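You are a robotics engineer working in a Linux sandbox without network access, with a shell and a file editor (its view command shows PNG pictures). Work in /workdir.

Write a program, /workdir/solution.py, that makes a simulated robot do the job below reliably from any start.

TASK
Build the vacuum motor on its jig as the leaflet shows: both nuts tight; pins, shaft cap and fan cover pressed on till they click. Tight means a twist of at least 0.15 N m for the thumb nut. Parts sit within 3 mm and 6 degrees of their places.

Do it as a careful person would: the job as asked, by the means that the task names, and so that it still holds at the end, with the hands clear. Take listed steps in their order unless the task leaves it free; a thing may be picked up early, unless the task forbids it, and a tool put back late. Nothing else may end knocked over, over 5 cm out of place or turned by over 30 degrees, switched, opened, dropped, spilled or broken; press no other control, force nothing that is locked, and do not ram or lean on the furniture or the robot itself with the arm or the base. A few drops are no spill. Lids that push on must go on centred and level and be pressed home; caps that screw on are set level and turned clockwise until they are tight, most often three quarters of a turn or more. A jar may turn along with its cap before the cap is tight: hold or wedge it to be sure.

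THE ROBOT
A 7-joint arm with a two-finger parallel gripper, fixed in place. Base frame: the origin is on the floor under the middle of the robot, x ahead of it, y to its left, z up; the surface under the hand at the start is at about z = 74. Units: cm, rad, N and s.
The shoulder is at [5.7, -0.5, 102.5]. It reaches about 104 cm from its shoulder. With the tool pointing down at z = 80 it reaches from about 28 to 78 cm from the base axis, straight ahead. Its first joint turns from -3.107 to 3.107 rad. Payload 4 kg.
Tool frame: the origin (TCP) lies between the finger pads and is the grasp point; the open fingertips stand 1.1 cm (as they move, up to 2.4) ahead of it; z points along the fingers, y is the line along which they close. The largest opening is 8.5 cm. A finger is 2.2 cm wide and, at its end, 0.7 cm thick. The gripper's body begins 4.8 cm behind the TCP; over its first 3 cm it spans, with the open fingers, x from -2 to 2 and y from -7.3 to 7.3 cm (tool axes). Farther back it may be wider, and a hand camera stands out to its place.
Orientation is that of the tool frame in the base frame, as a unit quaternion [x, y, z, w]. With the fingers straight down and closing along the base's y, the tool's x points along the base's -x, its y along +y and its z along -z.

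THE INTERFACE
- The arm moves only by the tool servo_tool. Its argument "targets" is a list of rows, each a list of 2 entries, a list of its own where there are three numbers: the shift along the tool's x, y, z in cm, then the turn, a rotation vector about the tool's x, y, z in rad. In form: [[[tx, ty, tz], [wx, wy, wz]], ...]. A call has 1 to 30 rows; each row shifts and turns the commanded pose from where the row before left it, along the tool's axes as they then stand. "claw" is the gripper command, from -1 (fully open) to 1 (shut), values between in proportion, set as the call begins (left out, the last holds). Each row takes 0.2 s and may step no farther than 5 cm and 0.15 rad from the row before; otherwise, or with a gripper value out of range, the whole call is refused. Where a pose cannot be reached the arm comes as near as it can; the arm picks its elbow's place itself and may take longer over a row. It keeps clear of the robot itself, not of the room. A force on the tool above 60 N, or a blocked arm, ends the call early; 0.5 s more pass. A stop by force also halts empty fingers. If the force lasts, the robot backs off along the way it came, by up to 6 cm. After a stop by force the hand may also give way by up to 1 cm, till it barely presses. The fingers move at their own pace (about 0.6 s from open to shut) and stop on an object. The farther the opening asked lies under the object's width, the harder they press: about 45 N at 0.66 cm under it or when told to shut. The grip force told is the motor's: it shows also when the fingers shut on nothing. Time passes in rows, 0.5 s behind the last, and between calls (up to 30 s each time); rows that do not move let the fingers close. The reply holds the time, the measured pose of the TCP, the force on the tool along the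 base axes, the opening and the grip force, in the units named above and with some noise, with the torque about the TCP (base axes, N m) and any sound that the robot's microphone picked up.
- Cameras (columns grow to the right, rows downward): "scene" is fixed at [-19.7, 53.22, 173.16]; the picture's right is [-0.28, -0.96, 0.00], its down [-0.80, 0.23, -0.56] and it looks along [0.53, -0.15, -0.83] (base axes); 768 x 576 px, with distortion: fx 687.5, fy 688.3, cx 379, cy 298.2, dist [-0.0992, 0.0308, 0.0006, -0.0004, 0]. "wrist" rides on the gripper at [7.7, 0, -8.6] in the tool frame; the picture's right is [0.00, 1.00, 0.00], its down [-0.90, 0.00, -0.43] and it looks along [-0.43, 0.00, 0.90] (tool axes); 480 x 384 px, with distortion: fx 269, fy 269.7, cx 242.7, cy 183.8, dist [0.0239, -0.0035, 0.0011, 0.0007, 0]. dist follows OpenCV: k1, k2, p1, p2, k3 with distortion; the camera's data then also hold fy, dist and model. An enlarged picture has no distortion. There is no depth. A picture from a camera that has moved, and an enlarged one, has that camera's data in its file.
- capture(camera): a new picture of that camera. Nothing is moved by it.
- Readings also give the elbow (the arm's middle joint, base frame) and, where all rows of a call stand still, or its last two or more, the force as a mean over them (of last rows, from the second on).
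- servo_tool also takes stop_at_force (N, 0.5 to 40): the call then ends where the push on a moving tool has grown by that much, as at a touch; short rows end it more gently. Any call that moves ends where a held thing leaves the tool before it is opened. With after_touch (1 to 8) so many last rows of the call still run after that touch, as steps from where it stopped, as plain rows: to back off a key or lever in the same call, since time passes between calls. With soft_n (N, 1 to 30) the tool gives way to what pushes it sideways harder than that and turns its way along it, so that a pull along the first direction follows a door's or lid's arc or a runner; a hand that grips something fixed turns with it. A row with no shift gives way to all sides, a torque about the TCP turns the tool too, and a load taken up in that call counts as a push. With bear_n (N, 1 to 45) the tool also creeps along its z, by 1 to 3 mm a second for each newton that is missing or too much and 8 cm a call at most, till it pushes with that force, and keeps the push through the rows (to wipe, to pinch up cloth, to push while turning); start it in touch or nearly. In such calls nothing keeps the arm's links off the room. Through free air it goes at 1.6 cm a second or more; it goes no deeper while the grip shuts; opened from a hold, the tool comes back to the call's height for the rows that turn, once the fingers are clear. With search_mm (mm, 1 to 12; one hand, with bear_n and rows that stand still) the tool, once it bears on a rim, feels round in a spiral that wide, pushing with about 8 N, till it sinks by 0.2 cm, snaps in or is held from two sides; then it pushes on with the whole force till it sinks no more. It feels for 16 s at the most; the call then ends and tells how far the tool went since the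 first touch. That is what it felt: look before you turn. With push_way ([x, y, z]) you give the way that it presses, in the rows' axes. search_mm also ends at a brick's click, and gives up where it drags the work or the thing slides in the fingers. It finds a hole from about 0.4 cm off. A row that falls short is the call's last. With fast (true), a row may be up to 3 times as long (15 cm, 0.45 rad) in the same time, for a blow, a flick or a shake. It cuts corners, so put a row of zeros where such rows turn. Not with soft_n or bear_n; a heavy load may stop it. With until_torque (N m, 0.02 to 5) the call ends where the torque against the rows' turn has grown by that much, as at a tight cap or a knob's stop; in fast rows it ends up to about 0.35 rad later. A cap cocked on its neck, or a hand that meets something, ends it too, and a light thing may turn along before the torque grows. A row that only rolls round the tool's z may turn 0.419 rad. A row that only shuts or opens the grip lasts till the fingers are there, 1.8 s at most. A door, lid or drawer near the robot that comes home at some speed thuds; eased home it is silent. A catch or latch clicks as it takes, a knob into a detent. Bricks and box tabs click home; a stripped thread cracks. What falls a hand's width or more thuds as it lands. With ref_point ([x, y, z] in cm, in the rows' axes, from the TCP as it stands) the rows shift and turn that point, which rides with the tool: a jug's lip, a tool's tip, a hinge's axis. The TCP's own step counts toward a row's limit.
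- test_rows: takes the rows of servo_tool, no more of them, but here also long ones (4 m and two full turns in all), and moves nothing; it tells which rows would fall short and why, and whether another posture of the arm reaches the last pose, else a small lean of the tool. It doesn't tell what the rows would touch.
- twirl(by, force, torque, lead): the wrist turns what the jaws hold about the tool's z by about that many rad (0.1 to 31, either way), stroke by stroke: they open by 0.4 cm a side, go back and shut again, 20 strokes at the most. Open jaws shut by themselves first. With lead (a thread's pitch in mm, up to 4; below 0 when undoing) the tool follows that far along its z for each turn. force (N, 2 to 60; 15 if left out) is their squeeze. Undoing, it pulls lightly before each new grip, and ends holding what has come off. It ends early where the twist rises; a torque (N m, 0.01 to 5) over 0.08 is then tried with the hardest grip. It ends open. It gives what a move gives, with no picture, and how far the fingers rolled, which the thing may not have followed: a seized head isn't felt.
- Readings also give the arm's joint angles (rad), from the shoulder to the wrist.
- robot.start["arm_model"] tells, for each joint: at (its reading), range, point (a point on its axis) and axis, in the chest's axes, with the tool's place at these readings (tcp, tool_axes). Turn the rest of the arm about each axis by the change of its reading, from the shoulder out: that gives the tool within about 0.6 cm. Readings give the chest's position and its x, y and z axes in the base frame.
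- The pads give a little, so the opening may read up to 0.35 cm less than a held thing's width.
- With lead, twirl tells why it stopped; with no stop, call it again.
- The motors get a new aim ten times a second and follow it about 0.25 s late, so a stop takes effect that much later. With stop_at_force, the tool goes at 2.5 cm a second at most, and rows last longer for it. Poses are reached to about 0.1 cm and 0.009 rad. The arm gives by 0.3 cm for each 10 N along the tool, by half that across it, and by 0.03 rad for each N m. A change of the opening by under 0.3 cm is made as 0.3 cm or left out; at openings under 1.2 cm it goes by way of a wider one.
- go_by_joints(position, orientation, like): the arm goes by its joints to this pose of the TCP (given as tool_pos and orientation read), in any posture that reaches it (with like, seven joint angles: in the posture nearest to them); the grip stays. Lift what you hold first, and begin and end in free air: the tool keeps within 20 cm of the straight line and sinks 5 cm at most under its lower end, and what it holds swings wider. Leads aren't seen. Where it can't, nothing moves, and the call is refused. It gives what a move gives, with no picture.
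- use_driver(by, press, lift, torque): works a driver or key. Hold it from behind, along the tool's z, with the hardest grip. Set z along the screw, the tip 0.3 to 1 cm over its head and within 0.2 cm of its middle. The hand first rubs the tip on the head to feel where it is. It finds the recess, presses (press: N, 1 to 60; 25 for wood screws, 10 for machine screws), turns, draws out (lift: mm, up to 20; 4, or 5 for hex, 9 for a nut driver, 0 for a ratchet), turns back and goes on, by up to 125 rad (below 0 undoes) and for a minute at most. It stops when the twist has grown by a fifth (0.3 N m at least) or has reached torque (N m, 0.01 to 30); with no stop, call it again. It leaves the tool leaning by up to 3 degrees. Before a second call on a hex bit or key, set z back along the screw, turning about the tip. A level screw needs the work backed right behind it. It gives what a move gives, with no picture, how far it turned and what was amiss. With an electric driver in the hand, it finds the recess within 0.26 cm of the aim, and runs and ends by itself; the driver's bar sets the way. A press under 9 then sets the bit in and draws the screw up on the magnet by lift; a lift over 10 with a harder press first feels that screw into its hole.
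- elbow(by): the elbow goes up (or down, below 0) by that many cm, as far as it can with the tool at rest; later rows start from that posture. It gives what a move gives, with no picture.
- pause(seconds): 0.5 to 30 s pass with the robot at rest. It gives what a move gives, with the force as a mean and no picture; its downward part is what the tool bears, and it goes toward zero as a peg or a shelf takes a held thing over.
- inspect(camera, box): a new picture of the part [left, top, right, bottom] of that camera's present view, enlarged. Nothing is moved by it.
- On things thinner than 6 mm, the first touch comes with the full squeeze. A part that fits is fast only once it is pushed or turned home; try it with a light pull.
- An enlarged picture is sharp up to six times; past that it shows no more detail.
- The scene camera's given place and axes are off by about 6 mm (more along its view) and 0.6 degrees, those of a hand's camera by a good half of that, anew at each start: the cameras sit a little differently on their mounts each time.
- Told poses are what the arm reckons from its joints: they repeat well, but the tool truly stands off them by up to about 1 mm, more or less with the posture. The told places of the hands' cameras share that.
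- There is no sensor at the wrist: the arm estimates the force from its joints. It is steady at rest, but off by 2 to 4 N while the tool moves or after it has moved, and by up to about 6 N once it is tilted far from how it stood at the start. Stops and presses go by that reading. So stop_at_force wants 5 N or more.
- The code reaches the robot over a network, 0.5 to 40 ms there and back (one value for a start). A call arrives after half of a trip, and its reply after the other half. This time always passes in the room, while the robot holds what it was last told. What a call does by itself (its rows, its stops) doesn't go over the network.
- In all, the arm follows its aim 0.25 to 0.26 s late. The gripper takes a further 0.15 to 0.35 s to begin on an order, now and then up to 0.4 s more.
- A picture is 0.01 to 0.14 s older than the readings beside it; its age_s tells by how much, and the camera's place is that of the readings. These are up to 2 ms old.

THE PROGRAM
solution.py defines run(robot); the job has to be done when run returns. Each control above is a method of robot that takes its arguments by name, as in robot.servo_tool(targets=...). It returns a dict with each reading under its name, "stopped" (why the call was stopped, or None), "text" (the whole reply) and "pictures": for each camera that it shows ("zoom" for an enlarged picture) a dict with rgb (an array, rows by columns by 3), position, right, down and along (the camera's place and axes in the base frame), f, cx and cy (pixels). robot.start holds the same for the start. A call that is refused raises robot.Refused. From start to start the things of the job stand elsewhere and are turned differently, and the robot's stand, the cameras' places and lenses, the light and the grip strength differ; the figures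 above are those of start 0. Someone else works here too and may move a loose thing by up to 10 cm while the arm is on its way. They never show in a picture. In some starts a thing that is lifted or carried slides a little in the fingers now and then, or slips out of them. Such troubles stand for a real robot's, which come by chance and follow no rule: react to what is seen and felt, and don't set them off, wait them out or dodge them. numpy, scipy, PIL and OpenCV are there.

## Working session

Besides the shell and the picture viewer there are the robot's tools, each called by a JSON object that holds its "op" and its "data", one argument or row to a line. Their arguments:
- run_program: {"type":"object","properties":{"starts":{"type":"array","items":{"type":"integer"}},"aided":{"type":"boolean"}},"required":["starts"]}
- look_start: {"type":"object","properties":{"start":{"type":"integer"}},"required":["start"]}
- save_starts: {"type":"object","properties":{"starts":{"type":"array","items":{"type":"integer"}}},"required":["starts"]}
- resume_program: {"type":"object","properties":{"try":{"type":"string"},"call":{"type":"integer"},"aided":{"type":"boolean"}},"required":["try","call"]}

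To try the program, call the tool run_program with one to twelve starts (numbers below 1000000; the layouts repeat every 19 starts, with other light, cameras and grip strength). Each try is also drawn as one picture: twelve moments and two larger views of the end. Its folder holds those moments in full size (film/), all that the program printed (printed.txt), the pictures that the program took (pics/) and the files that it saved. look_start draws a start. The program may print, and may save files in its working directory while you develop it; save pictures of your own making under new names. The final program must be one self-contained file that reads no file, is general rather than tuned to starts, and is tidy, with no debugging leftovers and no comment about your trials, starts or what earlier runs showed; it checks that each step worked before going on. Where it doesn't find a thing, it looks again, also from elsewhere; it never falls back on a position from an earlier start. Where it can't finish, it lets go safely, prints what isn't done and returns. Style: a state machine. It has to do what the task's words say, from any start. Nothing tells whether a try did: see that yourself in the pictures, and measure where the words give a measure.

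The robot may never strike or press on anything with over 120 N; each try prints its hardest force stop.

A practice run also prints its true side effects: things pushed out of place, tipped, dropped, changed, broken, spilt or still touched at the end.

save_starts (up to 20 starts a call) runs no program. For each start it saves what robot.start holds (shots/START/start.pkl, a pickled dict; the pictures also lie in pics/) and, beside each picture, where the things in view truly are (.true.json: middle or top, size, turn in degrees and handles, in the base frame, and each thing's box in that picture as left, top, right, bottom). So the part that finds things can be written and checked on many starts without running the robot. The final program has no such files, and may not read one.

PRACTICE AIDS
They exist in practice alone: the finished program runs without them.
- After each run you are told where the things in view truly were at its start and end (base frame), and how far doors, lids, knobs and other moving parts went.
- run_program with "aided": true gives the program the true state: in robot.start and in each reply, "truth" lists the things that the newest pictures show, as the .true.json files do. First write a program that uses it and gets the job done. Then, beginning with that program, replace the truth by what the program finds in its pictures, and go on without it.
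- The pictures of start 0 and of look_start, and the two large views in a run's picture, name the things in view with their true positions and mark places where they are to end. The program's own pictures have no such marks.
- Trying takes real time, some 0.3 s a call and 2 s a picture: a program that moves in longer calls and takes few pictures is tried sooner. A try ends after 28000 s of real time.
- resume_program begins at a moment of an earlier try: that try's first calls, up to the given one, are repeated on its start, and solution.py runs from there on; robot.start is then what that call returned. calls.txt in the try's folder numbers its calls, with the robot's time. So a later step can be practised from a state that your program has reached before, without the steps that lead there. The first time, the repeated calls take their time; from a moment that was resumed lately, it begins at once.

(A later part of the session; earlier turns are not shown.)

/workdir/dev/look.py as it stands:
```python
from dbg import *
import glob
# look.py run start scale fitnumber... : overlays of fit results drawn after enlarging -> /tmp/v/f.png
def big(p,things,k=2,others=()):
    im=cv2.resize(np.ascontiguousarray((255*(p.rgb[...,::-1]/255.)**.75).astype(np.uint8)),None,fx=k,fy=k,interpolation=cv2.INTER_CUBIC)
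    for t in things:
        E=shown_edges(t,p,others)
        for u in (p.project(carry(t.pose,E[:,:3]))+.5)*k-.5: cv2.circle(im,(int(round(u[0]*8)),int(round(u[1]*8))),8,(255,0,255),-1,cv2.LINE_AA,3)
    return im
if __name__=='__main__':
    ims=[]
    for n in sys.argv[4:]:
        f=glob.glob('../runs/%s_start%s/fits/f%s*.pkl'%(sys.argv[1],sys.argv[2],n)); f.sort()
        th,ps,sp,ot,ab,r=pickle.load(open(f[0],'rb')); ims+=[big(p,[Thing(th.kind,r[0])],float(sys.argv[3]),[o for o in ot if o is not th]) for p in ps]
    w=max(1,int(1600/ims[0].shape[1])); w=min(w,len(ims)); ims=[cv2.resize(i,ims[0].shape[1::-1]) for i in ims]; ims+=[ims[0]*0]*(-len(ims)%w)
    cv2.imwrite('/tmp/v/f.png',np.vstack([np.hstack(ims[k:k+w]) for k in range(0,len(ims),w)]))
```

```bash
cd /workdir; sed -n '/STATE press #150/,/STATE check #166/p' runs/034_start24/log.txt | cut -c1-130 | tail -11; sed -n '/STATE press #122/,/STATE check/p' runs/034_start25/log.txt | cut -c1-130 | tail -14; grep -h "passed its limit" runs/03[1-4]*/log.txt | cut -c1-100
```

```text
#157 servo 3 {'stop_at_force': 10} t 312.8 [52.45, 32.07, 80.5] F [1.4, -0.3, 0.8] o 1.36 q   
#158 servo 6 {'stop_at_force': 8} t 314.3 [52.52, 32.12, 80.06] F [0.2, 0.1, 1.4] o 1.36 q [0.6, 0.8, -0.0, 1.4, 0.0, 0.9, 0.1] st
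#159 servo 4  t 315.6 [52.52, 32.05, 80.06] F [-0.9, -0.4, 5.7] o 1.36 q   
#160 servo 3  t 316.7 [52.52, 32.04, 80.04] F [-1.0, -0.4, 10.1] o 1.36 q   
#161 servo 3  t 317.9 [52.51, 32.04, 80.02] F [-2.7, -0.8, 14.9] o 1.36 q   
#162 servo 4  t 319.2 [52.48, 32.08, 80.0] F [-4.1, -1.1, 18.1] o 1.41 q   
#163 servo 4  t 321.0 [52.48, 32.08, 79.61] F [0.1, 0.1, 2.2] o 0.97 q [0.6, 0.8, -0.0, 1.4, 0.0, 0.9, 0.1] stopped in row 4: the 
#164 servo 2  t 322.5 [52.49, 32.09, 80.19] F [1.0, 0.7, 0.3] o 1.28 q   
#165 servo 1 {'claw': 0.55} t 323.4 [52.49, 32.08, 80.19] F [1.0, 0.2, 0.3] o 1.85 q   
#166 servo 2  t 324.3 [52.42, 32.16, 83.17] F [0.0, 0.9, 0.4] o 1.85 q   
STATE check #166 [lower bearing] bearing 
#471 servo 4  t 806.9 [27.67, 52.61, 86.76] F [-2.4, -1.8, -7.7] o 2.08 q [1.0, 0.6, -0.2, 2.0, -0.2
#476 servo 7  t 812.6 [27.58, 52.28, 86.89] F [-3.5, -2.5, -7.5] o 2.08 q [1.0, 0.6, -0.1, 2.0, -0.2
#477 go_by 0 {'like': [1.2, 0.85, 0.0, 1.43, 0.0, 0.86, -0.15]} t 816.1 [27.77, 54.18, 84.27] F [-0.
#481 servo 2  t 820.4 [26.69, 52.78, 82.21] F [-1.3, -1.5, 0.2] o 2.08 q [1.2, 0.8, -0.0, 1.4, 0.0, 
#485 servo 2  t 825.8 [26.24, 52.65, 81.42] F [-2.0, -4.0, 3.1] o 2.08 q [1.2, 0.8, -0.0, 1.4, 0.0, 
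#491 servo 2  t 832.0 [26.15, 51.88, 81.18] F [0.3, -2.1, -3.9] o 2.24 q [1.2, 0.8, -0.0, 1.4, 0.0, 
#494 servo 5  t 835.9 [25.94, 51.75, 80.64] F [0.3, -2.3, 0.8] o 2.24 q [1.2, 0.8, -0.0, 1.4, 0.0, 0
#501 servo 2  t 842.7 [27.56, 50.68, 80.37] F [-0.7, -0.6, -0.9] o 2.32 q [1.2, 0.8, -0.0, 1.5, 0.0,
#506 servo 2  t 848.2 [27.54, 50.4, 80.29] F [-1.2, -2.5, 3.8] o 2.32 q [1.2, 0.8, -0.0, 1.5, 0.0, 0
#513 servo 2  t 855.2 [30.52, 48.75, 80.35] F [-1.6, -2.9, 3.9] o 2.32 q [1.1, 0.8, -0.0, 1.5, 0.0, 
#517 servo 2  t 860.2 [30.42, 48.76, 80.3] F [-3.0, -2.1, 1.6] o 2.32 q [1.1, 0.8, 0.0, 1.5, 0.0, 0.
#524 servo 2  t 867.0 [27.47, 50.21, 80.31] F [-2.6, -1.1, 2.6] o 2.32 q [1.2, 0.8, -0.0, 1.5, 0.0, 
#529 servo 2  t 872.7 [27.46, 50.34, 80.33] F [-2.3, 0.6, 2.6] o 2.32 q [1.2, 0.8, -0.0, 1.5, 0.0, 0
#163 servo 4  t 321.0 [52.48, 32.08, 79.61] F [0.1, 0.1, 2.2] o 0.97 q [0.6, 0.8, -0.0, 1.4, 0.0, 0.
#429 servo 7  t 847.0 [43.52, 30.9, 85.72] F [-0.2, 0.3, 2.9] o 1.15 q [1.0, 0.6, 0.3, 1.7, 0.1, 0.9
```

```bash
cd /workdir; sed -n '/STATE plan #414/,/STATE search/p' runs/034_start25/log.txt | cut -c1-200 | grep -v TEXT
```

```text
(no output)
```

```bash
cd /workdir; awk '/^#415 /,/^#466 /' runs/034_start25/log.txt | cut -c1-190 | grep -v TEXT;  grep -B3 -A3 "^#471 " runs/03[1-3]*/log.txt | grep -B3 -A3 "passed its" | cut -c1-250
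```

```text
runs/032_start22/log.txt-#468 servo 3  t 796.6 [56.12, 39.5, 89.88] F [0.0, -1.8, -9.1] o 2.08 q   
runs/032_start22/log.txt-#469 go_by 0 {'like': [1.04, 0.71, 0.02, 1.43, 0.1, 0.81, -0.72]} t 801.7 [39.44, 49.82, 87.4] F [-1.4, -0.3, -10.5] o 2.08 q [1.0, 0.7, 0.0, 1.4, 0.1, 0.8, -0.7]  
runs/032_start22/log.txt-#470 go_by 0 {'like': [1.14, 0.45, 0.0, 1.95, -0.3, 0.23, 0.41]} t 805.6 [26.91, 50.54, 90.4] F [-1.8, -1.3, -13.6] o 2.08 q [1.1, 0.4, -0.0, 2.0, -0.2, 0.2, 0.4]  
runs/032_start22/log.txt:#471 servo 4  t 806.9 [27.67, 52.61, 86.76] F [-2.4, -1.8, -7.7] o 2.08 q [1.0, 0.6, -0.2, 2.0, -0.2, -0.0, 0.4] stopped in row 4: the force on the tool passed its limit at 69 N (the readings are from after the stop); the com
runs/032_start22/log.txt-#472 servo 2  t 808.0 [27.69, 52.64, 89.56] F [-2.0, -0.2, -13.2] o 2.08 q   
runs/032_start22/log.txt-#473 go_by_joints REFUSED it found no way there; nothing moved
runs/032_start22/log.txt-#474 servo 5  t 809.7 [27.75, 52.64, 101.53] F [-0.3, -1.2, -11.7] o 2.08 q   
```

```bash
cd /workdir; grep -n "second lock pin" runs/034_start25/log.txt | head -8;  sed -n '/STATE grasp #41[0-9] .second lock/,/STATE search/p' runs/034_start25/log.txt | cut -c1-190 | grep -v TEXT
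```

```text
612:STATE choose #391 [second lock pin] lock pin 
613:STATE locate #391 [second lock pin] lock pin 
618:STATE plan #395 [second lock pin] lock pin 
620:STATE grasp #395 [second lock pin] lock pin 
631:STATE carry #403 [second lock pin] lock pin 
637:STATE insert #406 [second lock pin] lock pin 
642:STATE release #409 [second lock pin] lock pin 
645:STATE check #411 [second lock pin] lock pin 
STATE grasp #415 [second lock pin] lock pin 
#416 servo 1 {'claw': 0.49} t 826.0 [57.92, 4.71, 81.62] F [-1.3, -0.4, -1.6] o 2.13 q   
#417 servo 4  t 827.5 [57.96, 4.67, 89.77] F [-0.7, -0.9, -1.8] o 2.13 q   
#418 go_by 0 {'like': [-0.21, 0.93, -0.48, 1.34, 0.05, 1.17, 0.79]} t 831.0 [56.63, 12.57, 82.59] F [-0.7, -0.1, 0.1] o 2.13 q [-0.2, 0.9, -0.5, 1.3, 0.0, 1.2, 0.8]  
#419 go_by 0 {'like': [0.3, 0.65, 0.0, 1.42, 0.0, 1.07, -0.04]} t 834.2 [56.59, 15.74, 89.77] F [0.3, 1.4, -0.9] o 2.13 q [0.3, 0.7, -0.0, 1.4, 0.0, 1.1, -0.0]  
#420 servo 3  t 835.4 [56.51, 15.75, 83.75] F [0.2, 0.9, 0.0] o 2.13 q   
FIT f0421_185 take lock pin step [ 0.049  0.048 -0.    -0.     0.     0.   ] borne 0.71 [56.592 15.734 75.714] yaw 74.8 tilt 0.2
#422 servo 2 {'stop_at_force': 15} t 837.2 [56.57, 15.77, 81.3] F [0.0, 1.2, -0.2] o 2.13 q   
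#423 servo 5 {'stop_at_force': 12} t 838.7 [56.55, 15.79, 79.77] F [0.8, 0.7, 0.7] o 2.13 q   
#424 servo 1 {'claw': 1.0} t 839.8 [56.55, 15.74, 79.78] F [0.4, 1.0, -1.0] o 1.15 q   
FIT f0425_186 look_in_hand lock pin step [-0.882 -0.02  -0.083 -0.014  0.114  0.016] borne 0.29 [55.989 15.568 75.808] yaw 74.1 tilt 6.5
FIT f0425_187 look_in_hand lock pin step [-0.01  -0.005 -0.    -0.     0.    -0.   ] borne 0.40 [56.578 15.747 75.714] yaw 74.8 tilt 0.2
FIT f0425_188 look_in_hand lock pin step [-0.02  -0.039  0.     0.     0.001 -0.   ] borne 0.47 [56.565 15.779 75.725] yaw 74.8 tilt 0.2
#426 servo 2  t 840.9 [56.56, 15.82, 82.82] F [-0.4, 0.5, -1.3] o 1.15 q   
STATE carry #426 [second lock pin] lock pin 
#427 servo 15  t 844.7 [43.12, 31.27, 85.69] F [-0.6, 0.6, 0.4] o 1.15 q   
FIT f0428_189 look_in_hand lock pin step [-0.949 -0.017 -0.44   0.005 -0.197  0.013] borne 0.42 [42.249 32.343 82.092] yaw 14.2 tilt 11.2
FIT f0428_190 look_in_hand lock pin step [-0.002 -0.    -0.    -0.    -0.    -0.   ] borne 0.24 [43.202 31.334 81.611] yaw 14.5 tilt 0.1
FIT f0428_191 look_in_hand lock pin step [ 0.101 -0.019  0.    -0.     0.002  0.001] borne 0.30 [42.321 32.295 82.029] yaw 14.2 tilt 11.1
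SAY second lock pin: the lock pin has slid too far in the fingers
STATE recover #428 [second lock pin] lock pin the lock pin has slid too far in the fingers
STATE carry #428 [second lock pin] lock pin 
#429 servo 7  t 847.0 [43.52, 30.9, 85.72] F [-0.2, 0.3, 2.9] o 1.15 q [1.0, 0.6, 0.3, 1.7, 0.1, 0.9, -1.6] stopped in row 7: the force on the tool passed its limit at 60 N (the readings are
#430 servo 3  t 848.2 [43.6, 30.88, 91.76] F [1.0, 1.1, 0.4] o 1.15 q   
#431 go_by 0 {'like': [0.82, 0.54, 0.0, 1.58, 0.23, 1.04, -1.71]} t 849.6 [43.39, 30.78, 91.73] F [-0.1, 0.7, -0.3] o 1.15 q [0.8, 0.5, 0.0, 1.6, 0.2, 1.0, -1.7]  
#432 servo 3  t 850.8 [43.43, 30.89, 85.71] F [-0.3, 1.4, 6.0] o 1.15 q   
FIT f0433_192 look_in_hand lock pin step [-0.21   0.003 -0.164  0.    -0.39  -0.018] borne 0.28 [42.49  32.038 82.494] yaw 17.6 tilt 22.1
FIT f0433_193 look_in_hand lock pin step [ 0.003  0.003  0.     0.    -0.    -0.   ] borne 0.27 [43.191 31.392 81.867] yaw 14.8 tilt 0.3
FIT f0433_194 look_in_hand lock pin step [-0.033 -0.004  0.    -0.    -0.     0.   ] borne 0.28 [43.172 31.419 81.88 ] yaw 14.8 tilt 0.3
FIT f0434_195 sight work step [ 0.029 -0.019  0.017 -0.    -0.     0.002] borne 0.50 [ 0.095 -0.129  0.017] yaw 0.1 tilt 0.0
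STATE insert #434 [second lock pin] lock pin 
#435 servo 3 {'stop_at_force': 15} t 852.3 [43.38, 30.93, 85.71] F [-0.3, 0.5, 2.2] o 1.15 q [0.8, 0.6, 0.0, 1.7, 0.2, 0.9, -1.7] stopped in row 3: the force on the tool changed by as much a
#436 servo 6 {'stop_at_force': 15} t 853.7 [43.47, 30.95, 85.74] F [0.5, 0.7, 0.6] o 1.15 q [0.8, 0.6, 0.0, 1.7, 0.2, 0.9, -1.7] stopped in row 4: the force on the tool changed by as much as
#437 servo 12 {'stop_at_force': 10} t 854.9 [43.43, 30.98, 85.72] F [0.3, 0.4, 1.7] o 1.15 q [0.8, 0.6, 0.0, 1.7, 0.2, 0.9, -1.7] stopped in row 3: the force on the tool changed by as much a
#438 servo 5 {'bear_n': 12, 'push_way': [-0.2, -0.0, 0.98]} t 856.5 [43.45, 31.03, 85.69] F [-2.1, 0.4, 12.5] o 1.15 q   
#439 servo 2 {'bear_n': 12, 'push_way': [-0.2, -0.0, 0.98], 'search_mm': 3} t 869.1 [43.04, 31.29, 83.63] F [-0.8, 1.1, 0.1] o 1.15 q [0.8, 0.6, 0.0, 1.7, 0.2, 0.8, -1.7] stopped in row 2: i
#440 servo 5 {'stop_at_force': 10} t 870.4 [43.04, 31.29, 83.63] F [0.7, 1.1, -0.5] o 1.15 q [0.8, 0.6, 0.0, 1.7, 0.2, 0.8, -1.7] stopped in row 3: the force on the tool changed by as much a
#441 servo 2 {'bear_n': 12, 'push_way': [-0.18, 0.01, 0.98], 'search_mm': 3} t 887.5 [43.23, 31.21, 83.15] F [-1.2, 5.8, 6.9] o 1.15 q   {'the tool went since the first touch': [0.19, -0.09,
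#442 servo 4 {'stop_at_force': 10} t 888.9 [43.2, 31.19, 83.12] F [0.7, 2.3, -0.2] o 1.15 q [0.8, 0.6, 0.0, 1.7, 0.2, 0.8, -1.7] stopped in row 4: the force on the tool changed by as much as
#443 servo 2 {'bear_n': 12, 'push_way': [-0.18, 0.02, 0.98], 'search_mm': 3} t 899.9 [42.82, 31.19, 82.28] F [1.0, 2.0, 0.5] o 1.15 q [0.9, 0.7, 0.1, 1.8, 0.2, 0.7, -1.7] stopped in row 2: i
SAY second lock pin: the lock pin doesn't go in
STATE recover #443 [second lock pin] lock pin the lock pin doesn't go in
#444 servo 4  t 901.2 [42.81, 31.27, 84.99] F [-1.0, 3.9, 0.2] o 1.15 q   
STATE carry #444 [second lock pin] lock pin 
#445 servo 6  t 903.0 [43.24, 30.93, 85.78] F [-5.0, 2.5, 9.1] o 1.15 q   
FIT f0446_196 look_in_hand lock pin step [-0.279  0.013 -0.294  0.015 -0.296 -0.005] borne 0.24 [42.319 32.113 82.594] yaw 16.3 tilt 16.9
FIT f0446_197 look_in_hand lock pin step [-0.001 -0.    -0.     0.     0.     0.   ] borne 0.14 [42.951 31.495 81.989] yaw 14.9 tilt 0.2
FIT f0446_198 look_in_hand lock pin step [-0.193 -0.003 -0.     0.     0.001 -0.   ] borne 0.23 [42.831 31.617 82.07 ] yaw 14.9 tilt 0.3
FIT f0447_199 sight work step [ 0.027 -0.004  0.026  0.    -0.     0.001] borne 0.53 [ 0.057 -0.053  0.026] yaw 0.1 tilt 0.0
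STATE insert #447 [second lock pin] lock pin 
#448 servo 4 {'stop_at_force': 15} t 904.7 [43.25, 30.99, 85.7] F [-0.1, -0.1, 1.6] o 1.15 q [0.9, 0.6, 0.1, 1.7, 0.2, 0.9, -1.7] stopped in row 4: the force on the tool changed by as much a
#449 servo 7 {'stop_at_force': 15} t 906.1 [43.3, 31.02, 85.7] F [-0.4, 0.7, 1.5] o 1.15 q [0.9, 0.6, 0.1, 1.7, 0.2, 0.9, -1.7] stopped in row 4: the force on the tool changed by as much as 
#450 servo 13 {'stop_at_force': 10} t 907.4 [43.3, 31.04, 85.71] F [0.6, 0.5, 1.9] o 1.15 q [0.9, 0.6, 0.1, 1.7, 0.2, 0.9, -1.7] stopped in row 4: the force on the tool changed by as much as
#451 servo 5 {'bear_n': 12, 'push_way': [-0.2, -0.0, 0.98]} t 909.0 [43.29, 31.07, 85.67] F [-2.0, -0.6, 11.6] o 1.15 q   
#452 servo 2 {'bear_n': 12, 'push_way': [-0.2, 0.0, 0.98], 'search_mm': 3} t 925.5 [43.05, 31.69, 82.18] F [-0.3, 1.9, 1.7] o 1.15 q [0.9, 0.7, 0.1, 1.7, 0.2, 0.7, -1.7] stopped in row 2: it
SAY second lock pin: the lock pin doesn't go in
STATE recover #452 [second lock pin] lock pin the lock pin doesn't go in
#453 servo 4  t 926.9 [43.09, 31.65, 84.76] F [0.1, 0.1, -1.2] o 1.15 q   
STATE put_down #453 [second lock pin] lock pin 
#454 servo 16  t 931.1 [60.38, 12.54, 82.9] F [0.4, 0.4, 0.0] o 1.15 q   
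#455 servo 3 {'stop_at_force': 15} t 932.2 [60.38, 12.51, 82.01] F [-0.1, 2.2, 1.1] o 1.15 q   
#456 servo 3 {'stop_at_force': 15} t 933.4 [60.37, 12.52, 81.3] F [-0.6, 1.8, 1.5] o 1.15 q   
#457 servo 5 {'stop_at_force': 10} t 934.9 [60.36, 12.55, 80.16] F [-0.3, 1.7, 1.3] o 1.15 q   
#458 servo 1 {'claw': 0.61} t 936.1 [60.37, 12.55, 80.17] F [-0.5, 1.3, 1.2] o 1.71 q   
#459 servo 4  t 937.4 [60.32, 12.5, 84.21] F [0.1, 0.4, -0.9] o 1.71 q   
STATE choose #459 [second lock pin] lock pin 
STATE locate #459 [second lock pin] lock pin 
#460 servo 3  t 938.8 [54.28, 11.23, 88.11] F [0.1, 0.4, -1.3] o 1.71 q   
FIT f0461_200 locate lock pin step [ 0.342 -0.17   0.     0.     0.     0.   ] borne 0.14 [60.002 12.322 76.452] yaw 74.9 tilt 0.0
#462 servo 10  t 941.5 [53.76, 4.72, 84.27] F [-0.8, -1.4, 0.9] o 1.71 q   
FIT f0463_201 locate lock pin step [ 1.164 -0.286  0.003 -0.     0.     0.004] borne 0.31 [60.824 12.206 76.456] yaw 75.1 tilt 0.0
STATE search #463 [second lock pin] lock pin 
```

```bash
cd /workdir/dev; python look.py 034 25 1.1 0421_185 0425_188 0428_190 0428_191 0358 0362; ls ../runs/034_start25/fits | sed -n '150,200p' | tr '\n' ' '
```

```text
f0335_150.pkl f0336_151.pkl f0347_152.pkl f0347_153.pkl f0347_154.pkl f0347_155.pkl f0353_156.pkl f0357_157.pkl f0357_158.pkl f0357_159.pkl f0360_160.pkl f0360_161.pkl f0360_162.pkl f0361_163.pkl f0371_164.pkl f0371_165.pkl f0371_166.pkl f0371_167.pkl f0391_168.pkl f0391_169.pkl f0391_170.pkl f0391_171.pkl f0395_172.pkl f0398_173.pkl f0402_174.pkl f0402_175.pkl f0402_176.pkl f0405_177.pkl f0405_178.pkl f0405_179.pkl f0406_180.pkl f0415_181.pkl f0415_182.pkl f0415_183.pkl f0415_184.pkl f0421_185.pkl f0425_186.pkl f0425_187.pkl f0425_188.pkl f0428_189.pkl f0428_190.pkl f0428_191.pkl f0433_192.pkl f0433_193.pkl f0433_194.pkl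 f0434_195.pkl f0446_196.pkl f0446_197.pkl f0446_198.pkl f0447_199.pkl f0461_200.pkl Traceback (most recent call last):
  File "/workdir/dev/look.py", line 14, in <module>
    th,ps,sp,ot,ab,r=pickle.load(open(f[0],'rb')); ims+=[big(p,[Thing(th.kind,r[0])],float(sys.argv[3]),[o for o in ot if o is not th]) for p in ps]
                                      ~^^^
IndexError: list index out of range
```

```bash
cd /workdir/dev; python look.py 034 25 1.1 0421_185 0425_188 0428_190 0428_191 0357_159 0360_162
```

```text
(no output)
```

View /tmp/v/f.png

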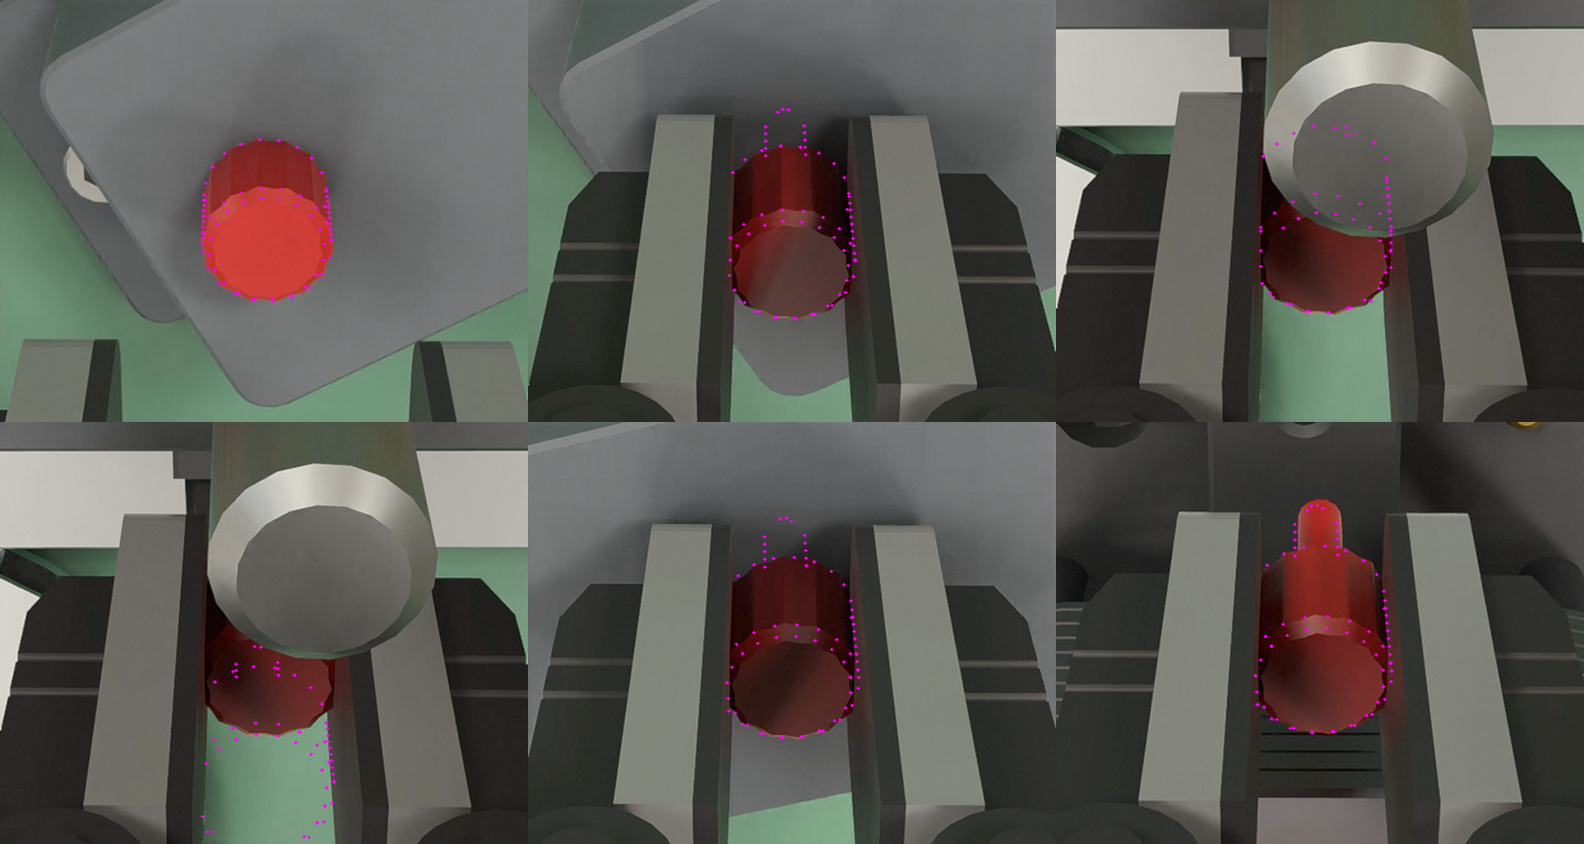

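```bash
cd /workdir; sed -n '/STATE plan #5[34][0-9] .fan brack/,/STATE grasp #592/p' runs/034_start25/log.txt | cut -c1-200 | grep -v TEXT | grep -v "^STATE \(choose\|locate\)" | head -75
```

```text
STATE plan #540 [fan bracket] fan bracket 
PLAN fan bracket -> fan bracket cost 0.66 w 3.54 tilts 0 0 [28.4 59.2 75.5] [46.4 27.9 83.6] cpu 0.7
STATE grasp #540 [fan bracket] fan bracket 
#541 servo 1 {'claw': -0.07} t 1107.9 [26.46, 54.07, 91.34] F [-0.6, 0.8, -0.6] o 4.58 q   
#542 go_by 0 {'like': [1.21, 0.97, 0.0, 1.03, 0.0, 1.15, -0.58]} t 1110.2 [28.36, 59.21, 82.46] F [1.1, 1.6, -0.3] o 4.58 q [1.2, 1.0, -0.0, 1.0, 0.0, 1.1, -0.6]  
FIT f0543_232 take fan bracket step [ 0.001  0.091  0.001 -0.     0.    -0.001] borne 0.62 [28.36  59.29  74.045] yaw 95.9 tilt 0.0
#544 servo 2 {'stop_at_force': 15} t 1112.1 [28.4, 59.31, 80.06] F [-0.4, 1.4, -0.8] o 4.58 q   
#545 servo 5 {'stop_at_force': 12} t 1113.6 [28.4, 59.34, 78.51] F [0.6, 1.2, 0.3] o 4.58 q   
#546 servo 1 {'claw': 1.0} t 1115.2 [28.4, 59.34, 78.51] F [-0.2, 1.8, 1.2] o 3.46 q   
FIT f0547_233 look_in_hand fan bracket step [ 0.026 -0.038  0.025 -0.003 -0.007 -0.001] borne 0.62 [28.341 59.329 74.021] yaw 96.0 tilt 0.4
FIT f0547_234 look_in_hand fan bracket step [ 0.021 -0.013  0.     0.     0.001  0.   ] borne 0.57 [28.363 59.324 74.045] yaw 95.9 tilt 0.0
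FIT f0547_235 look_in_hand fan bracket step [ 0.033 -0.037  0.001 -0.002 -0.005  0.001] borne 0.61 [28.345 59.333 74.025] yaw 95.9 tilt 0.3
#548 servo 2  t 1116.4 [28.37, 59.35, 81.64] F [-0.5, 0.8, -1.5] o 3.46 q   
STATE carry #548 [fan bracket] fan bracket 
#549 servo 15  t 1120.2 [46.29, 27.87, 94.82] F [0.7, 0.4, -1.9] o 3.46 q   
FIT f0550_236 look_in_hand fan bracket step [ 0.006 -0.     0.    -0.    -0.001 -0.   ] borne 0.66 [46.276 27.828 90.351] yaw 134.6 tilt 0.3
FIT f0550_237 look_in_hand fan bracket step [ 0.003  0.     0.    -0.    -0.     0.   ] borne 0.66 [46.275 27.83  90.351] yaw 134.6 tilt 0.3
FIT f0550_238 look_in_hand fan bracket step [ 0.011 -0.004  0.    -0.001 -0.005  0.001] borne 0.48 [46.273 27.822 90.345] yaw 134.6 tilt 0.5
FIT f0551_239 sight work step [ 0.02   0.014 -0.002 -0.    -0.    -0.002] borne 0.11 [-0.03   0.099 -0.002] yaw -0.1 tilt 0.0
STATE insert #551 [fan bracket] fan bracket 
#552 servo 3 {'stop_at_force': 15} t 1121.8 [46.41, 27.91, 93.83] F [-0.1, 1.0, 0.3] o 3.46 q   
#553 servo 3 {'stop_at_force': 15} t 1123.0 [46.37, 27.95, 93.11] F [-0.4, 0.8, -2.0] o 3.46 q   
#554 servo 19 {'stop_at_force': 10} t 1126.3 [46.46, 28.0, 90.0] F [-0.8, 1.6, 0.3] o 3.46 q [0.5, 0.6, -0.2, 1.6, 0.1, 1.0, 0.6] stopped in row 14: the force on the tool changed by as much as was ask
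#555 servo 5 {'bear_n': 12, 'push_way': [-0.01, 0.0, 1.0]} t 1127.8 [46.44, 28.0, 90.0] F [-1.6, 0.1, 10.3] o 3.46 q   
#556 servo 2 {'bear_n': 12, 'push_way': [-0.01, 0.0, 1.0], 'search_mm': 3} t 1144.5 [46.67, 28.22, 89.98] F [-1.8, 1.9, 6.3] o 3.46 q   {'the tool went since the first touch': [0.2, 0.22, -0.04]}
#557 servo 2 {'bear_n': 12, 'push_way': [-0.01, -0.0, 1.0], 'search_mm': 5} t 1161.3 [46.98, 27.61, 89.97] F [-0.7, 5.4, 5.4] o 3.46 q   {'the tool went since the first touch': [0.33, -0.6, 0.0]}
SAY fan bracket: the fan bracket doesn't go in
STATE recover #557 [fan bracket] fan bracket the fan bracket doesn't go in
#558 servo 6  t 1163.0 [46.92, 27.31, 93.8] F [-0.4, 0.2, -2.4] o 3.46 q   
STATE carry #558 [fan bracket] fan bracket 
#559 servo 4  t 1164.4 [46.4, 27.99, 94.71] F [0.1, 0.6, -1.9] o 3.46 q   
FIT f0560_240 look_in_hand fan bracket step [ 0.004 -0.    -0.045  0.003 -0.012  0.007] borne 0.71 [46.323 27.938 90.273] yaw 134.6 tilt 0.9
FIT f0560_241 look_in_hand fan bracket step [-0.009 -0.002 -0.    -0.    -0.001  0.   ] borne 0.69 [46.334 27.954 90.228] yaw 135.0 tilt 0.2
FIT f0560_242 look_in_hand fan bracket step [-0.017 -0.008 -0.004  0.001 -0.008  0.004] borne 0.48 [46.325 27.932 90.241] yaw 134.8 tilt 0.6
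FIT f0561_243 sight work step [ 0.031  0.045 -0.003  0.    -0.    -0.001] borne 0.11 [-0.011  0.114 -0.003] yaw -0.1 tilt 0.0
STATE insert #561 [fan bracket] fan bracket 
#562 servo 3 {'stop_at_force': 15} t 1165.9 [46.4, 27.98, 93.87] F [0.0, 1.1, -1.0] o 3.46 q   
#563 servo 3 {'stop_at_force': 15} t 1167.1 [46.42, 27.97, 93.08] F [0.4, 1.5, -1.0] o 3.46 q   
#564 servo 19 {'stop_at_force': 10} t 1170.3 [46.44, 27.94, 89.96] F [-1.4, 0.9, 1.0] o 3.46 q [0.5, 0.6, -0.2, 1.6, 0.1, 1.0, 0.6] stopped in row 13: the force on the tool changed by as much as was a
#565 servo 5 {'bear_n': 12, 'push_way': [-0.02, 0.01, 1.0]} t 1171.9 [46.43, 27.94, 89.96] F [-1.6, 1.1, 11.0] o 3.46 q   
#566 servo 2 {'bear_n': 12, 'push_way': [-0.02, 0.01, 1.0], 'search_mm': 3} t 1188.6 [46.65, 28.14, 89.97] F [-1.5, 1.1, 6.1] o 3.46 q   {'the tool went since the first touch': [0.2, 0.18, 0.0]}
#567 servo 2 {'bear_n': 12, 'push_way': [-0.02, 0.01, 1.0], 'search_mm': 5} t 1205.3 [46.93, 27.57, 89.97] F [0.7, 4.2, 6.3] o 3.46 q   {'the tool went since the first touch': [0.29, -0.56, -0.01]}
SAY fan bracket: the fan bracket doesn't go in
STATE recover #567 [fan bracket] fan bracket the fan bracket doesn't go in
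#568 servo 6  t 1207.1 [46.79, 27.43, 93.84] F [-0.3, 1.2, -2.1] o 3.46 q   
STATE carry #568 [fan bracket] fan bracket 
#569 servo 4  t 1208.5 [46.4, 27.9, 94.63] F [-0.8, 1.3, -1.8] o 3.46 q   
FIT f0570_244 look_in_hand fan bracket step [ 0.     0.002  0.004 -0.    -0.002  0.   ] borne 0.70 [46.317 27.857 90.2  ] yaw 134.8 tilt 0.1
FIT f0570_245 look_in_hand fan bracket step [ 0.001  0.001  0.    -0.    -0.001  0.   ] borne 0.69 [46.318 27.862 90.204] yaw 134.8 tilt 0.1
FIT f0570_246 look_in_hand fan bracket step [ 0.001  0.002 -0.003  0.001 -0.004  0.001] borne 0.48 [46.317 27.855 90.206] yaw 134.7 tilt 0.2
FIT f0571_247 sight work step [ 0.004  0.034 -0.001  0.     0.    -0.001] borne 0.07 [-0.015  0.065 -0.001] yaw -0.0 tilt 0.0
STATE insert #571 [fan bracket] fan bracket 
#572 servo 3 {'stop_at_force': 15} t 1210.0 [46.4, 27.92, 93.74] F [-0.2, 1.3, -0.9] o 3.46 q   
#573 servo 3 {'stop_at_force': 15} t 1211.2 [46.38, 27.87, 93.07] F [-0.2, 2.1, -0.3] o 3.46 q   
#574 servo 20 {'stop_at_force': 10} t 1214.7 [46.48, 27.96, 89.96] F [-0.4, 0.3, 0.7] o 3.46 q [0.4, 0.6, -0.2, 1.6, 0.1, 1.0, 0.6] stopped in row 15: the force on the tool changed by as much as was a
#575 servo 5 {'bear_n': 12, 'push_way': [-0.02, 0.01, 1.0]} t 1216.2 [46.51, 27.99, 89.96] F [-2.7, -1.6, 11.9] o 3.46 q   
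#576 servo 2 {'bear_n': 12, 'push_way': [-0.02, 0.01, 1.0], 'search_mm': 3} t 1232.9 [46.28, 28.26, 89.97] F [-1.1, 0.8, 7.2] o 3.46 q   {'the tool went since the first touch': [-0.22, 0.26, 0.0]}
#577 servo 2 {'bear_n': 12, 'push_way': [-0.03, 0.01, 1.0], 'search_mm': 5} t 1249.7 [45.79, 28.07, 89.97] F [2.1, -2.4, 7.2] o 3.46 q   {'the tool went since the first touch': [-0.48, -0.19, -0.01]}
SAY fan bracket: the fan bracket doesn't go in
STATE recover #577 [fan bracket] fan bracket the fan bracket doesn't go in
#578 servo 6  t 1251.4 [45.59, 28.16, 93.77] F [0.0, 0.8, -1.9] o 3.46 q   
STATE put_down #578 [fan bracket] fan bracket 
#579 servo 15  t 1255.1 [20.98, 53.89, 80.31] F [-0.2, 1.7, -1.6] o 3.46 q   
#580 servo 3 {'stop_at_force': 15} t 1256.3 [20.95, 53.96, 79.46] F [0.2, 0.0, -1.4] o 3.46 q   
#581 servo 3 {'stop_at_force': 15} t 1257.4 [20.99, 54.0, 78.91] F [0.9, 0.7, -0.1] o 3.46 q   
#582 servo 4 {'stop_at_force': 10} t 1258.6 [20.97, 53.99, 78.89] F [0.4, 0.3, -0.2] o 3.46 q [1.2, 0.9, -0.2, 1.4, 0.2, 0.8, -0.4] stopped in row 3: the force on the tool changed by as much as was as
#583 servo 1 {'claw': 0.05} t 1260.1 [20.97, 53.99, 78.89] F [0.5, 3.0, 0.1] o 3.99 q   
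#584 servo 4  t 1261.4 [21.05, 53.92, 82.9] F [-0.4, 2.1, -1.1] o 3.99 q   
#585 servo 4  t 1263.0 [19.48, 48.76, 91.63] F [-0.3, 0.2, -0.2] o 3.99 q   
FIT f0586_248 locate fan bracket step [ 0.07  -0.022 -0.009  0.     0.    -0.007] borne 0.49 [20.993 53.947 74.466] yaw 119.6 tilt 0.4
STATE plan #586 [fan bracket] fan bracket 
PLAN fan bracket -> fan bracket cost 1.78 w 3.54 tilts 0 0 [21.  53.9 75.9] [46.4 27.9 83.6] cpu 0.4
STATE grasp #586 [fan bracket] fan bracket 
#587 servo 1 {'claw': -0.07} t 1264.7 [19.48, 48.8, 91.62] F [-0.2, 0.2, -0.2] o 4.51 q   
#588 servo 9  t 1267.1 [21.02, 53.98, 82.96] F [-1.2, 0.9, -0.7] o 4.51 q   
```

```bash
cd /workdir/dev; python look.py 034 25 1.1 0540 0543 0547_235 0550_238 0586 0589
```

```text
(no output)
```

View /tmp/v/f.png

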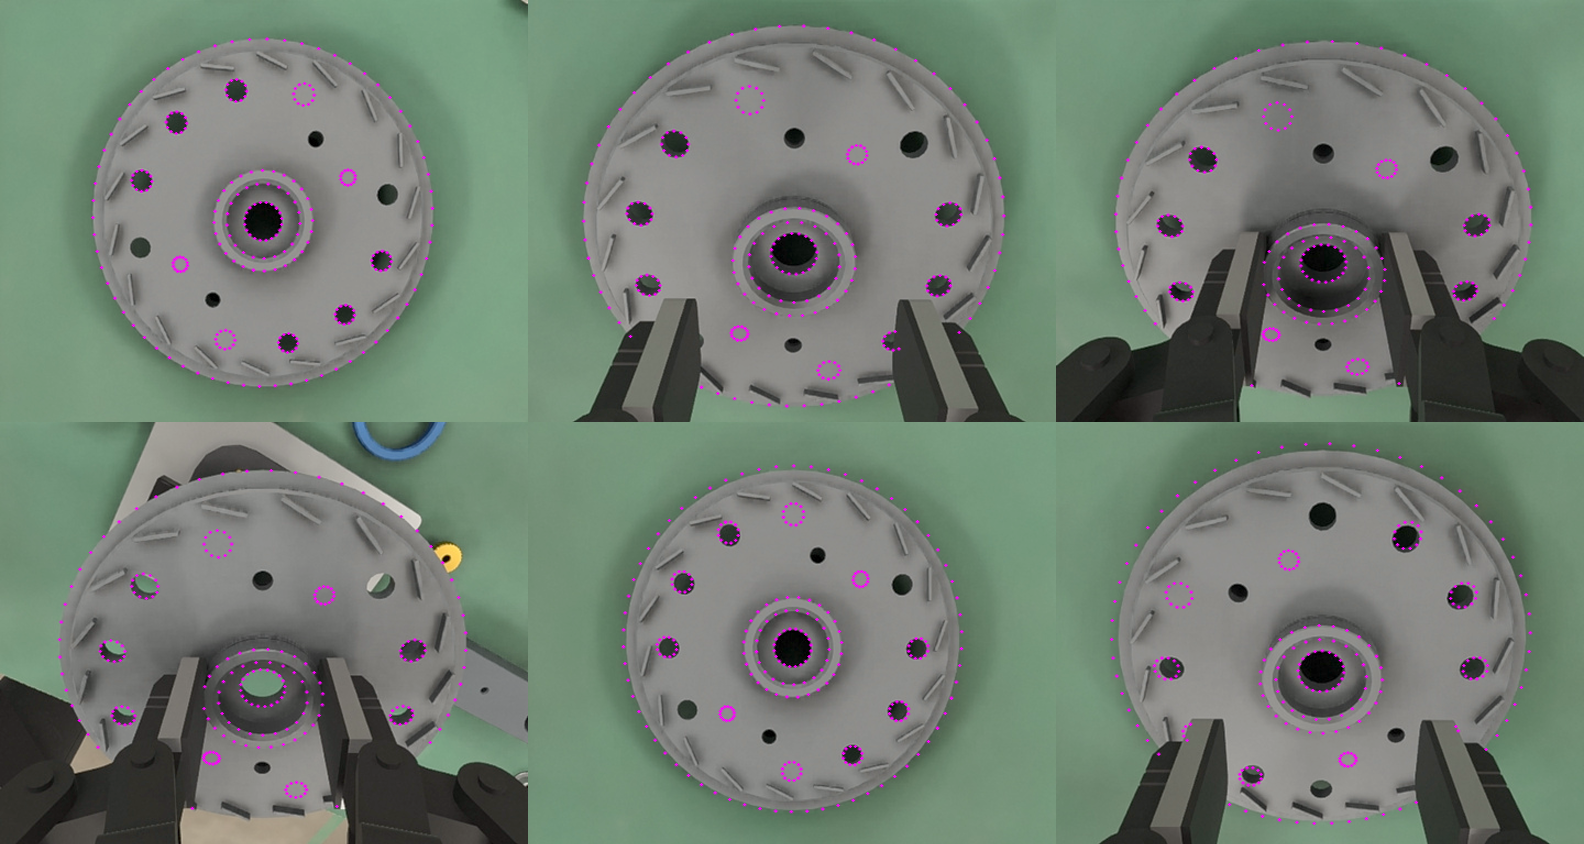

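```bash
cd /workdir; tail -c 900 runs/034_start24/printed.txt; echo; sed -n '/STATE grasp #25[0-9] .rotor/,/STATE accept #32/p' runs/034_start24/log.txt | cut -c1-170 | grep -E "FIT|INSERTED|SAY|CHECK|stop_at_force': 10|bear" | grep -v TEXT | head -50
```

```text
FIT f0263_097 take rotor step [-0.022 -0.005 -0.001  0.     0.     0.   ] borne 0.63 [50.956  5.806 74.435] yaw -45.1 tilt 0.5
FIT f0267_098 look_in_hand rotor step [-0.048 -0.024  0.102  0.011 -0.004 -0.   ] borne 0.58 [50.851  5.847 74.334] yaw -45.1 tilt 0.6
FIT f0267_099 look_in_hand rotor step [-0.001 -0.005 -0.     0.    -0.     0.   ] borne 0.31 [50.973  5.727 74.435] yaw -45.1 tilt 0.5
FIT f0267_100 look_in_hand rotor step [ 0.003 -0.01   0.    -0.001 -0.     0.001] borne 0.61 [50.853  5.84  74.332] yaw -45.1 tilt 0.6
FIT f0270_101 look_in_hand rotor step [-0.01   0.002  0.007 -0.005  0.015  0.001] borne 0.69 [52.643 32.147 86.295] yaw -30.2 tilt 0.9
FIT f0270_102 look_in_hand rotor step [ 0.007  0.005  0.    -0.     0.003 -0.   ] borne 0.69 [52.512 32.132 86.301] yaw -30.1 tilt 0.2
FIT f0270_103 look_in_hand rotor step [ 0.002  0.004 -0.    -0.003  0.011  0.002] borne 0.63 [52.606 32.137 86.3  ] yaw -30.1 tilt 0.7
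FIT f0271_104 sight work step [ 0.027  0.011  0.003  0.    -0.    -0.003] borne 0.53 [-0.067  0.166  0.003] yaw -0.2 tilt 0.0
#274 servo 30 {'stop_at_force': 10} t 526.1 [52.49, 32.03, 89.66] F [0.2, -0.7, 0.8] o 0.77 q   
#275 servo 2 {'stop_at_force': 10} t 527.0 [52.66, 32.15, 89.64] F [0.2, -0.8, 7.1] o 0.77 q   
INSERTED h 0.01 aside 0.07 tilt 0.003
FIT f0281_105 sight work step [ 0.048  0.03   0.021 -0.     0.    -0.001] borne 0.47 [0.008 0.096 0.021] yaw -0.1 tilt 0.0
FIT f0281_106 examine rotor step [-0.095  0.067  0.198  0.023  0.028 -0.   ] borne 0.60 [52.236 32.326 76.078] yaw -30.3 tilt 2.1
FIT f0281_107 examine rotor step [-0.083 -0.083 -0.404 -0.033  0.016  0.   ] borne 0.44 [52.33  31.789 76.42 ] yaw -30.3 tilt 2.0
FIT f0281_108 examine rotor step [-0.085 -0.037 -0.33  -0.024  0.021  0.   ] borne 0.35 [52.294 31.893 77.437] yaw -30.3 tilt 1.8
FIT f0281_109 examine rotor step [ 0.167  0.019  0.106 -0.008  0.006  0.   ] borne 0.31 [52.65  32.057 78.815] yaw -30.3 tilt 0.5
FIT f0281_110 examine rotor step [ 0.147  0.024 -0.434 -0.011  0.007 -0.   ] borne 0.32 [52.626 32.043 79.219] yaw -30.3 tilt 0.7
FIT f0281_111 examine rotor step [ 0.134  0.115 -0.317  0.001  0.01   0.   ] borne 0.22 [52.587 32.216 80.28 ] yaw -30.3 tilt 0.6
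FIT f0281_112 examine rotor step [-0.147  0.106  0.008  0.004  0.052  0.   ] borne 0.15 [52.021 32.225 81.559] yaw -30.3 tilt 3.0
FIT f0281_113 examine rotor step [-0.123 -0.04   0.108 -0.018  0.047  0.   ] borne 0.11 [52.075 31.925 82.603] yaw -30.3 tilt 2.9
FIT f0281_114 examine rotor step [ 0.244 -0.079 -0.155  0.054  0.041 -0.   ] borne 0.06 [52.486 32.383 83.292] yaw -30.2 tilt 4.0
FIT f0281_115 examine rotor step [ 0.126 -0.006 -0.048 -0.063 -0.057 -0.   ] borne 0.09 [53.043 31.649 84.35 ] yaw -30.2 tilt 4.8
SAY rotor: the rotor sits askew
FIT f0285_116 locate rotor step [-0.003 -0.044  0.001  0.     0.    -0.01 ] borne 0.55 [52.234 32.283 76.057] yaw -30.8 tilt 2.1
FIT f0288_117 take rotor step [ 0.012  0.042 -0.     0.    -0.    -0.002] borne 0.55 [52.246 32.326 76.057] yaw -31.0 tilt 2.1
FIT f0292_118 look_in_hand rotor step [-0.108 -0.005 -0.084 -0.016 -0.015 -0.013] borne 0.52 [52.122 31.966 76.139] yaw -30.2 tilt 1.9
FIT f0292_119 look_in_hand rotor step [-0.     0.003  0.    -0.    -0.001 -0.   ] borne 0.46 [52.272 32.261 76.056] yaw -31.0 tilt 2.2
FIT f0292_120 look_in_hand rotor step [ 0.002  0.032  0.    -0.005 -0.016  0.003] borne 0.54 [52.164 32.089 76.054] yaw -31.0 tilt 2.3
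FIT f0295_121 look_in_hand rotor step [-0.147 -0.007 -0.131  0.01  -0.124  0.01 ] borne 0.41 [51.071 31.465 86.523] yaw -31.3 tilt 7.0
FIT f0295_122 look_in_hand rotor step [ 0.004 -0.004  0.     0.     0.003  0.   ] borne 0.59 [52.566 32.165 86.308] yaw -30.5 tilt 0.6
FIT f0295_123 look_in_hand rotor step [ 0.026 -0.018 -0.    -0.004  0.022  0.003] borne 0.63 [52.806 32.244 86.296] yaw -30.5 tilt 1.4
FIT f0296_124 sight work step [-0.009  0.02   0.001 -0.    -0.     0.003] borne 0.48 [ 0.079 -0.124  0.001] yaw 0.2 tilt 0.0
#299 servo 30 {'stop_at_force': 10} t 563.5 [52.46, 32.08, 89.72] F [0.7, 0.6, -3.8] o 0.77 q   
#300 servo 3 {'stop_at_force': 10} t 564.6 [52.56, 32.14, 89.7] F [-0.1, -0.1, 4.7] o 0.77 q   
INSERTED h 0.19 aside 0.14 tilt 0.005
FIT f0306_125 sight work step [-0.019  0.033  0.037 -0.    -0.    -0.   ] borne 0.53 [-0.019  0.033  0.037] yaw -0.0 tilt 0.0
FIT f0306_126 examine rotor step [-0.102  0.078  0.161  0.031  0.027  0.   ] borne 0.54 [52.216 32.428 76.058] yaw -30.3 tilt 2.5
FIT f0306_127 examine rotor step [-0.1   -0.103 -0.546 -0.032  0.022  0.   ] borne 0.40 [52.252 31.805 76.294] yaw -30.3 tilt 2.2
FIT f0306_128 examine rotor step [ 0.186  0.148 -0.454  0.034 -0.003 -0.   ] borne 0.23 [52.712 32.513 77.33 ] yaw -30.3 tilt 2.1
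FIT f0306_129 examine rotor step [ 0.137  0.035  0.189 -0.006  0.004  0.   ] borne 0.33 [52.617 32.124 78.912] yaw -30.3 tilt 0.3
FIT f0306_130 examine rotor step [ 0.115  0.01  -0.331 -0.007  0.011  0.   ] borne 0.26 [52.549 32.092 79.338] yaw -30.3 tilt 0.7
FIT f0306_131 examine rotor step [ 0.092  0.081 -0.398  0.004  0.017 -0.   ] borne 0.24 [52.481 32.236 80.215] yaw -30.3 tilt 1.0
FIT f0306_132 examine rotor step [-0.154  0.133  0.501  0.015  0.055  0.   ] borne 0.11 [51.973 32.36  82.069] yaw -30.3 tilt 3.3
FIT f0306_133 examine rotor step [-0.112  0.018  0.281 -0.02   0.031  0.   ] borne 0.13 [52.182 32.    82.787] yaw -30.3 tilt 2.1
FIT f0306_134 examine rotor step [ 0.103  0.122  0.267 -0.003 -0.03  -0.   ] borne 0.12 [52.816 32.22  83.716] yaw -30.3 tilt 1.7
FIT f0306_135 examine rotor step [ 0.184  0.022  0.215 -0.048 -0.024 -0.   ] borne 0.15 [52.857 31.807 84.614] yaw -30.3 tilt 3.0
SAY rotor: the rotor sits askew
FIT f0312_136 locate rotor step [-0.048 -0.004  0.    -0.     0.     0.031] borne 0.52 [52.161 32.418 76.021] yaw -28.5 tilt 2.5
FIT f0315_137 take rotor step [ 0.02   0.018 -0.    -0.     0.    -0.   ] borne 0.52 [52.181 32.435 76.021] yaw -28.5 tilt 2.5
FIT f0319_138 look_in_hand rotor step [-0.095 -0.005  0.113 -0.003 -0.023 -0.004] borne 0.55 [51.945 32.116 75.909] yaw -28.2 tilt 2.9
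```

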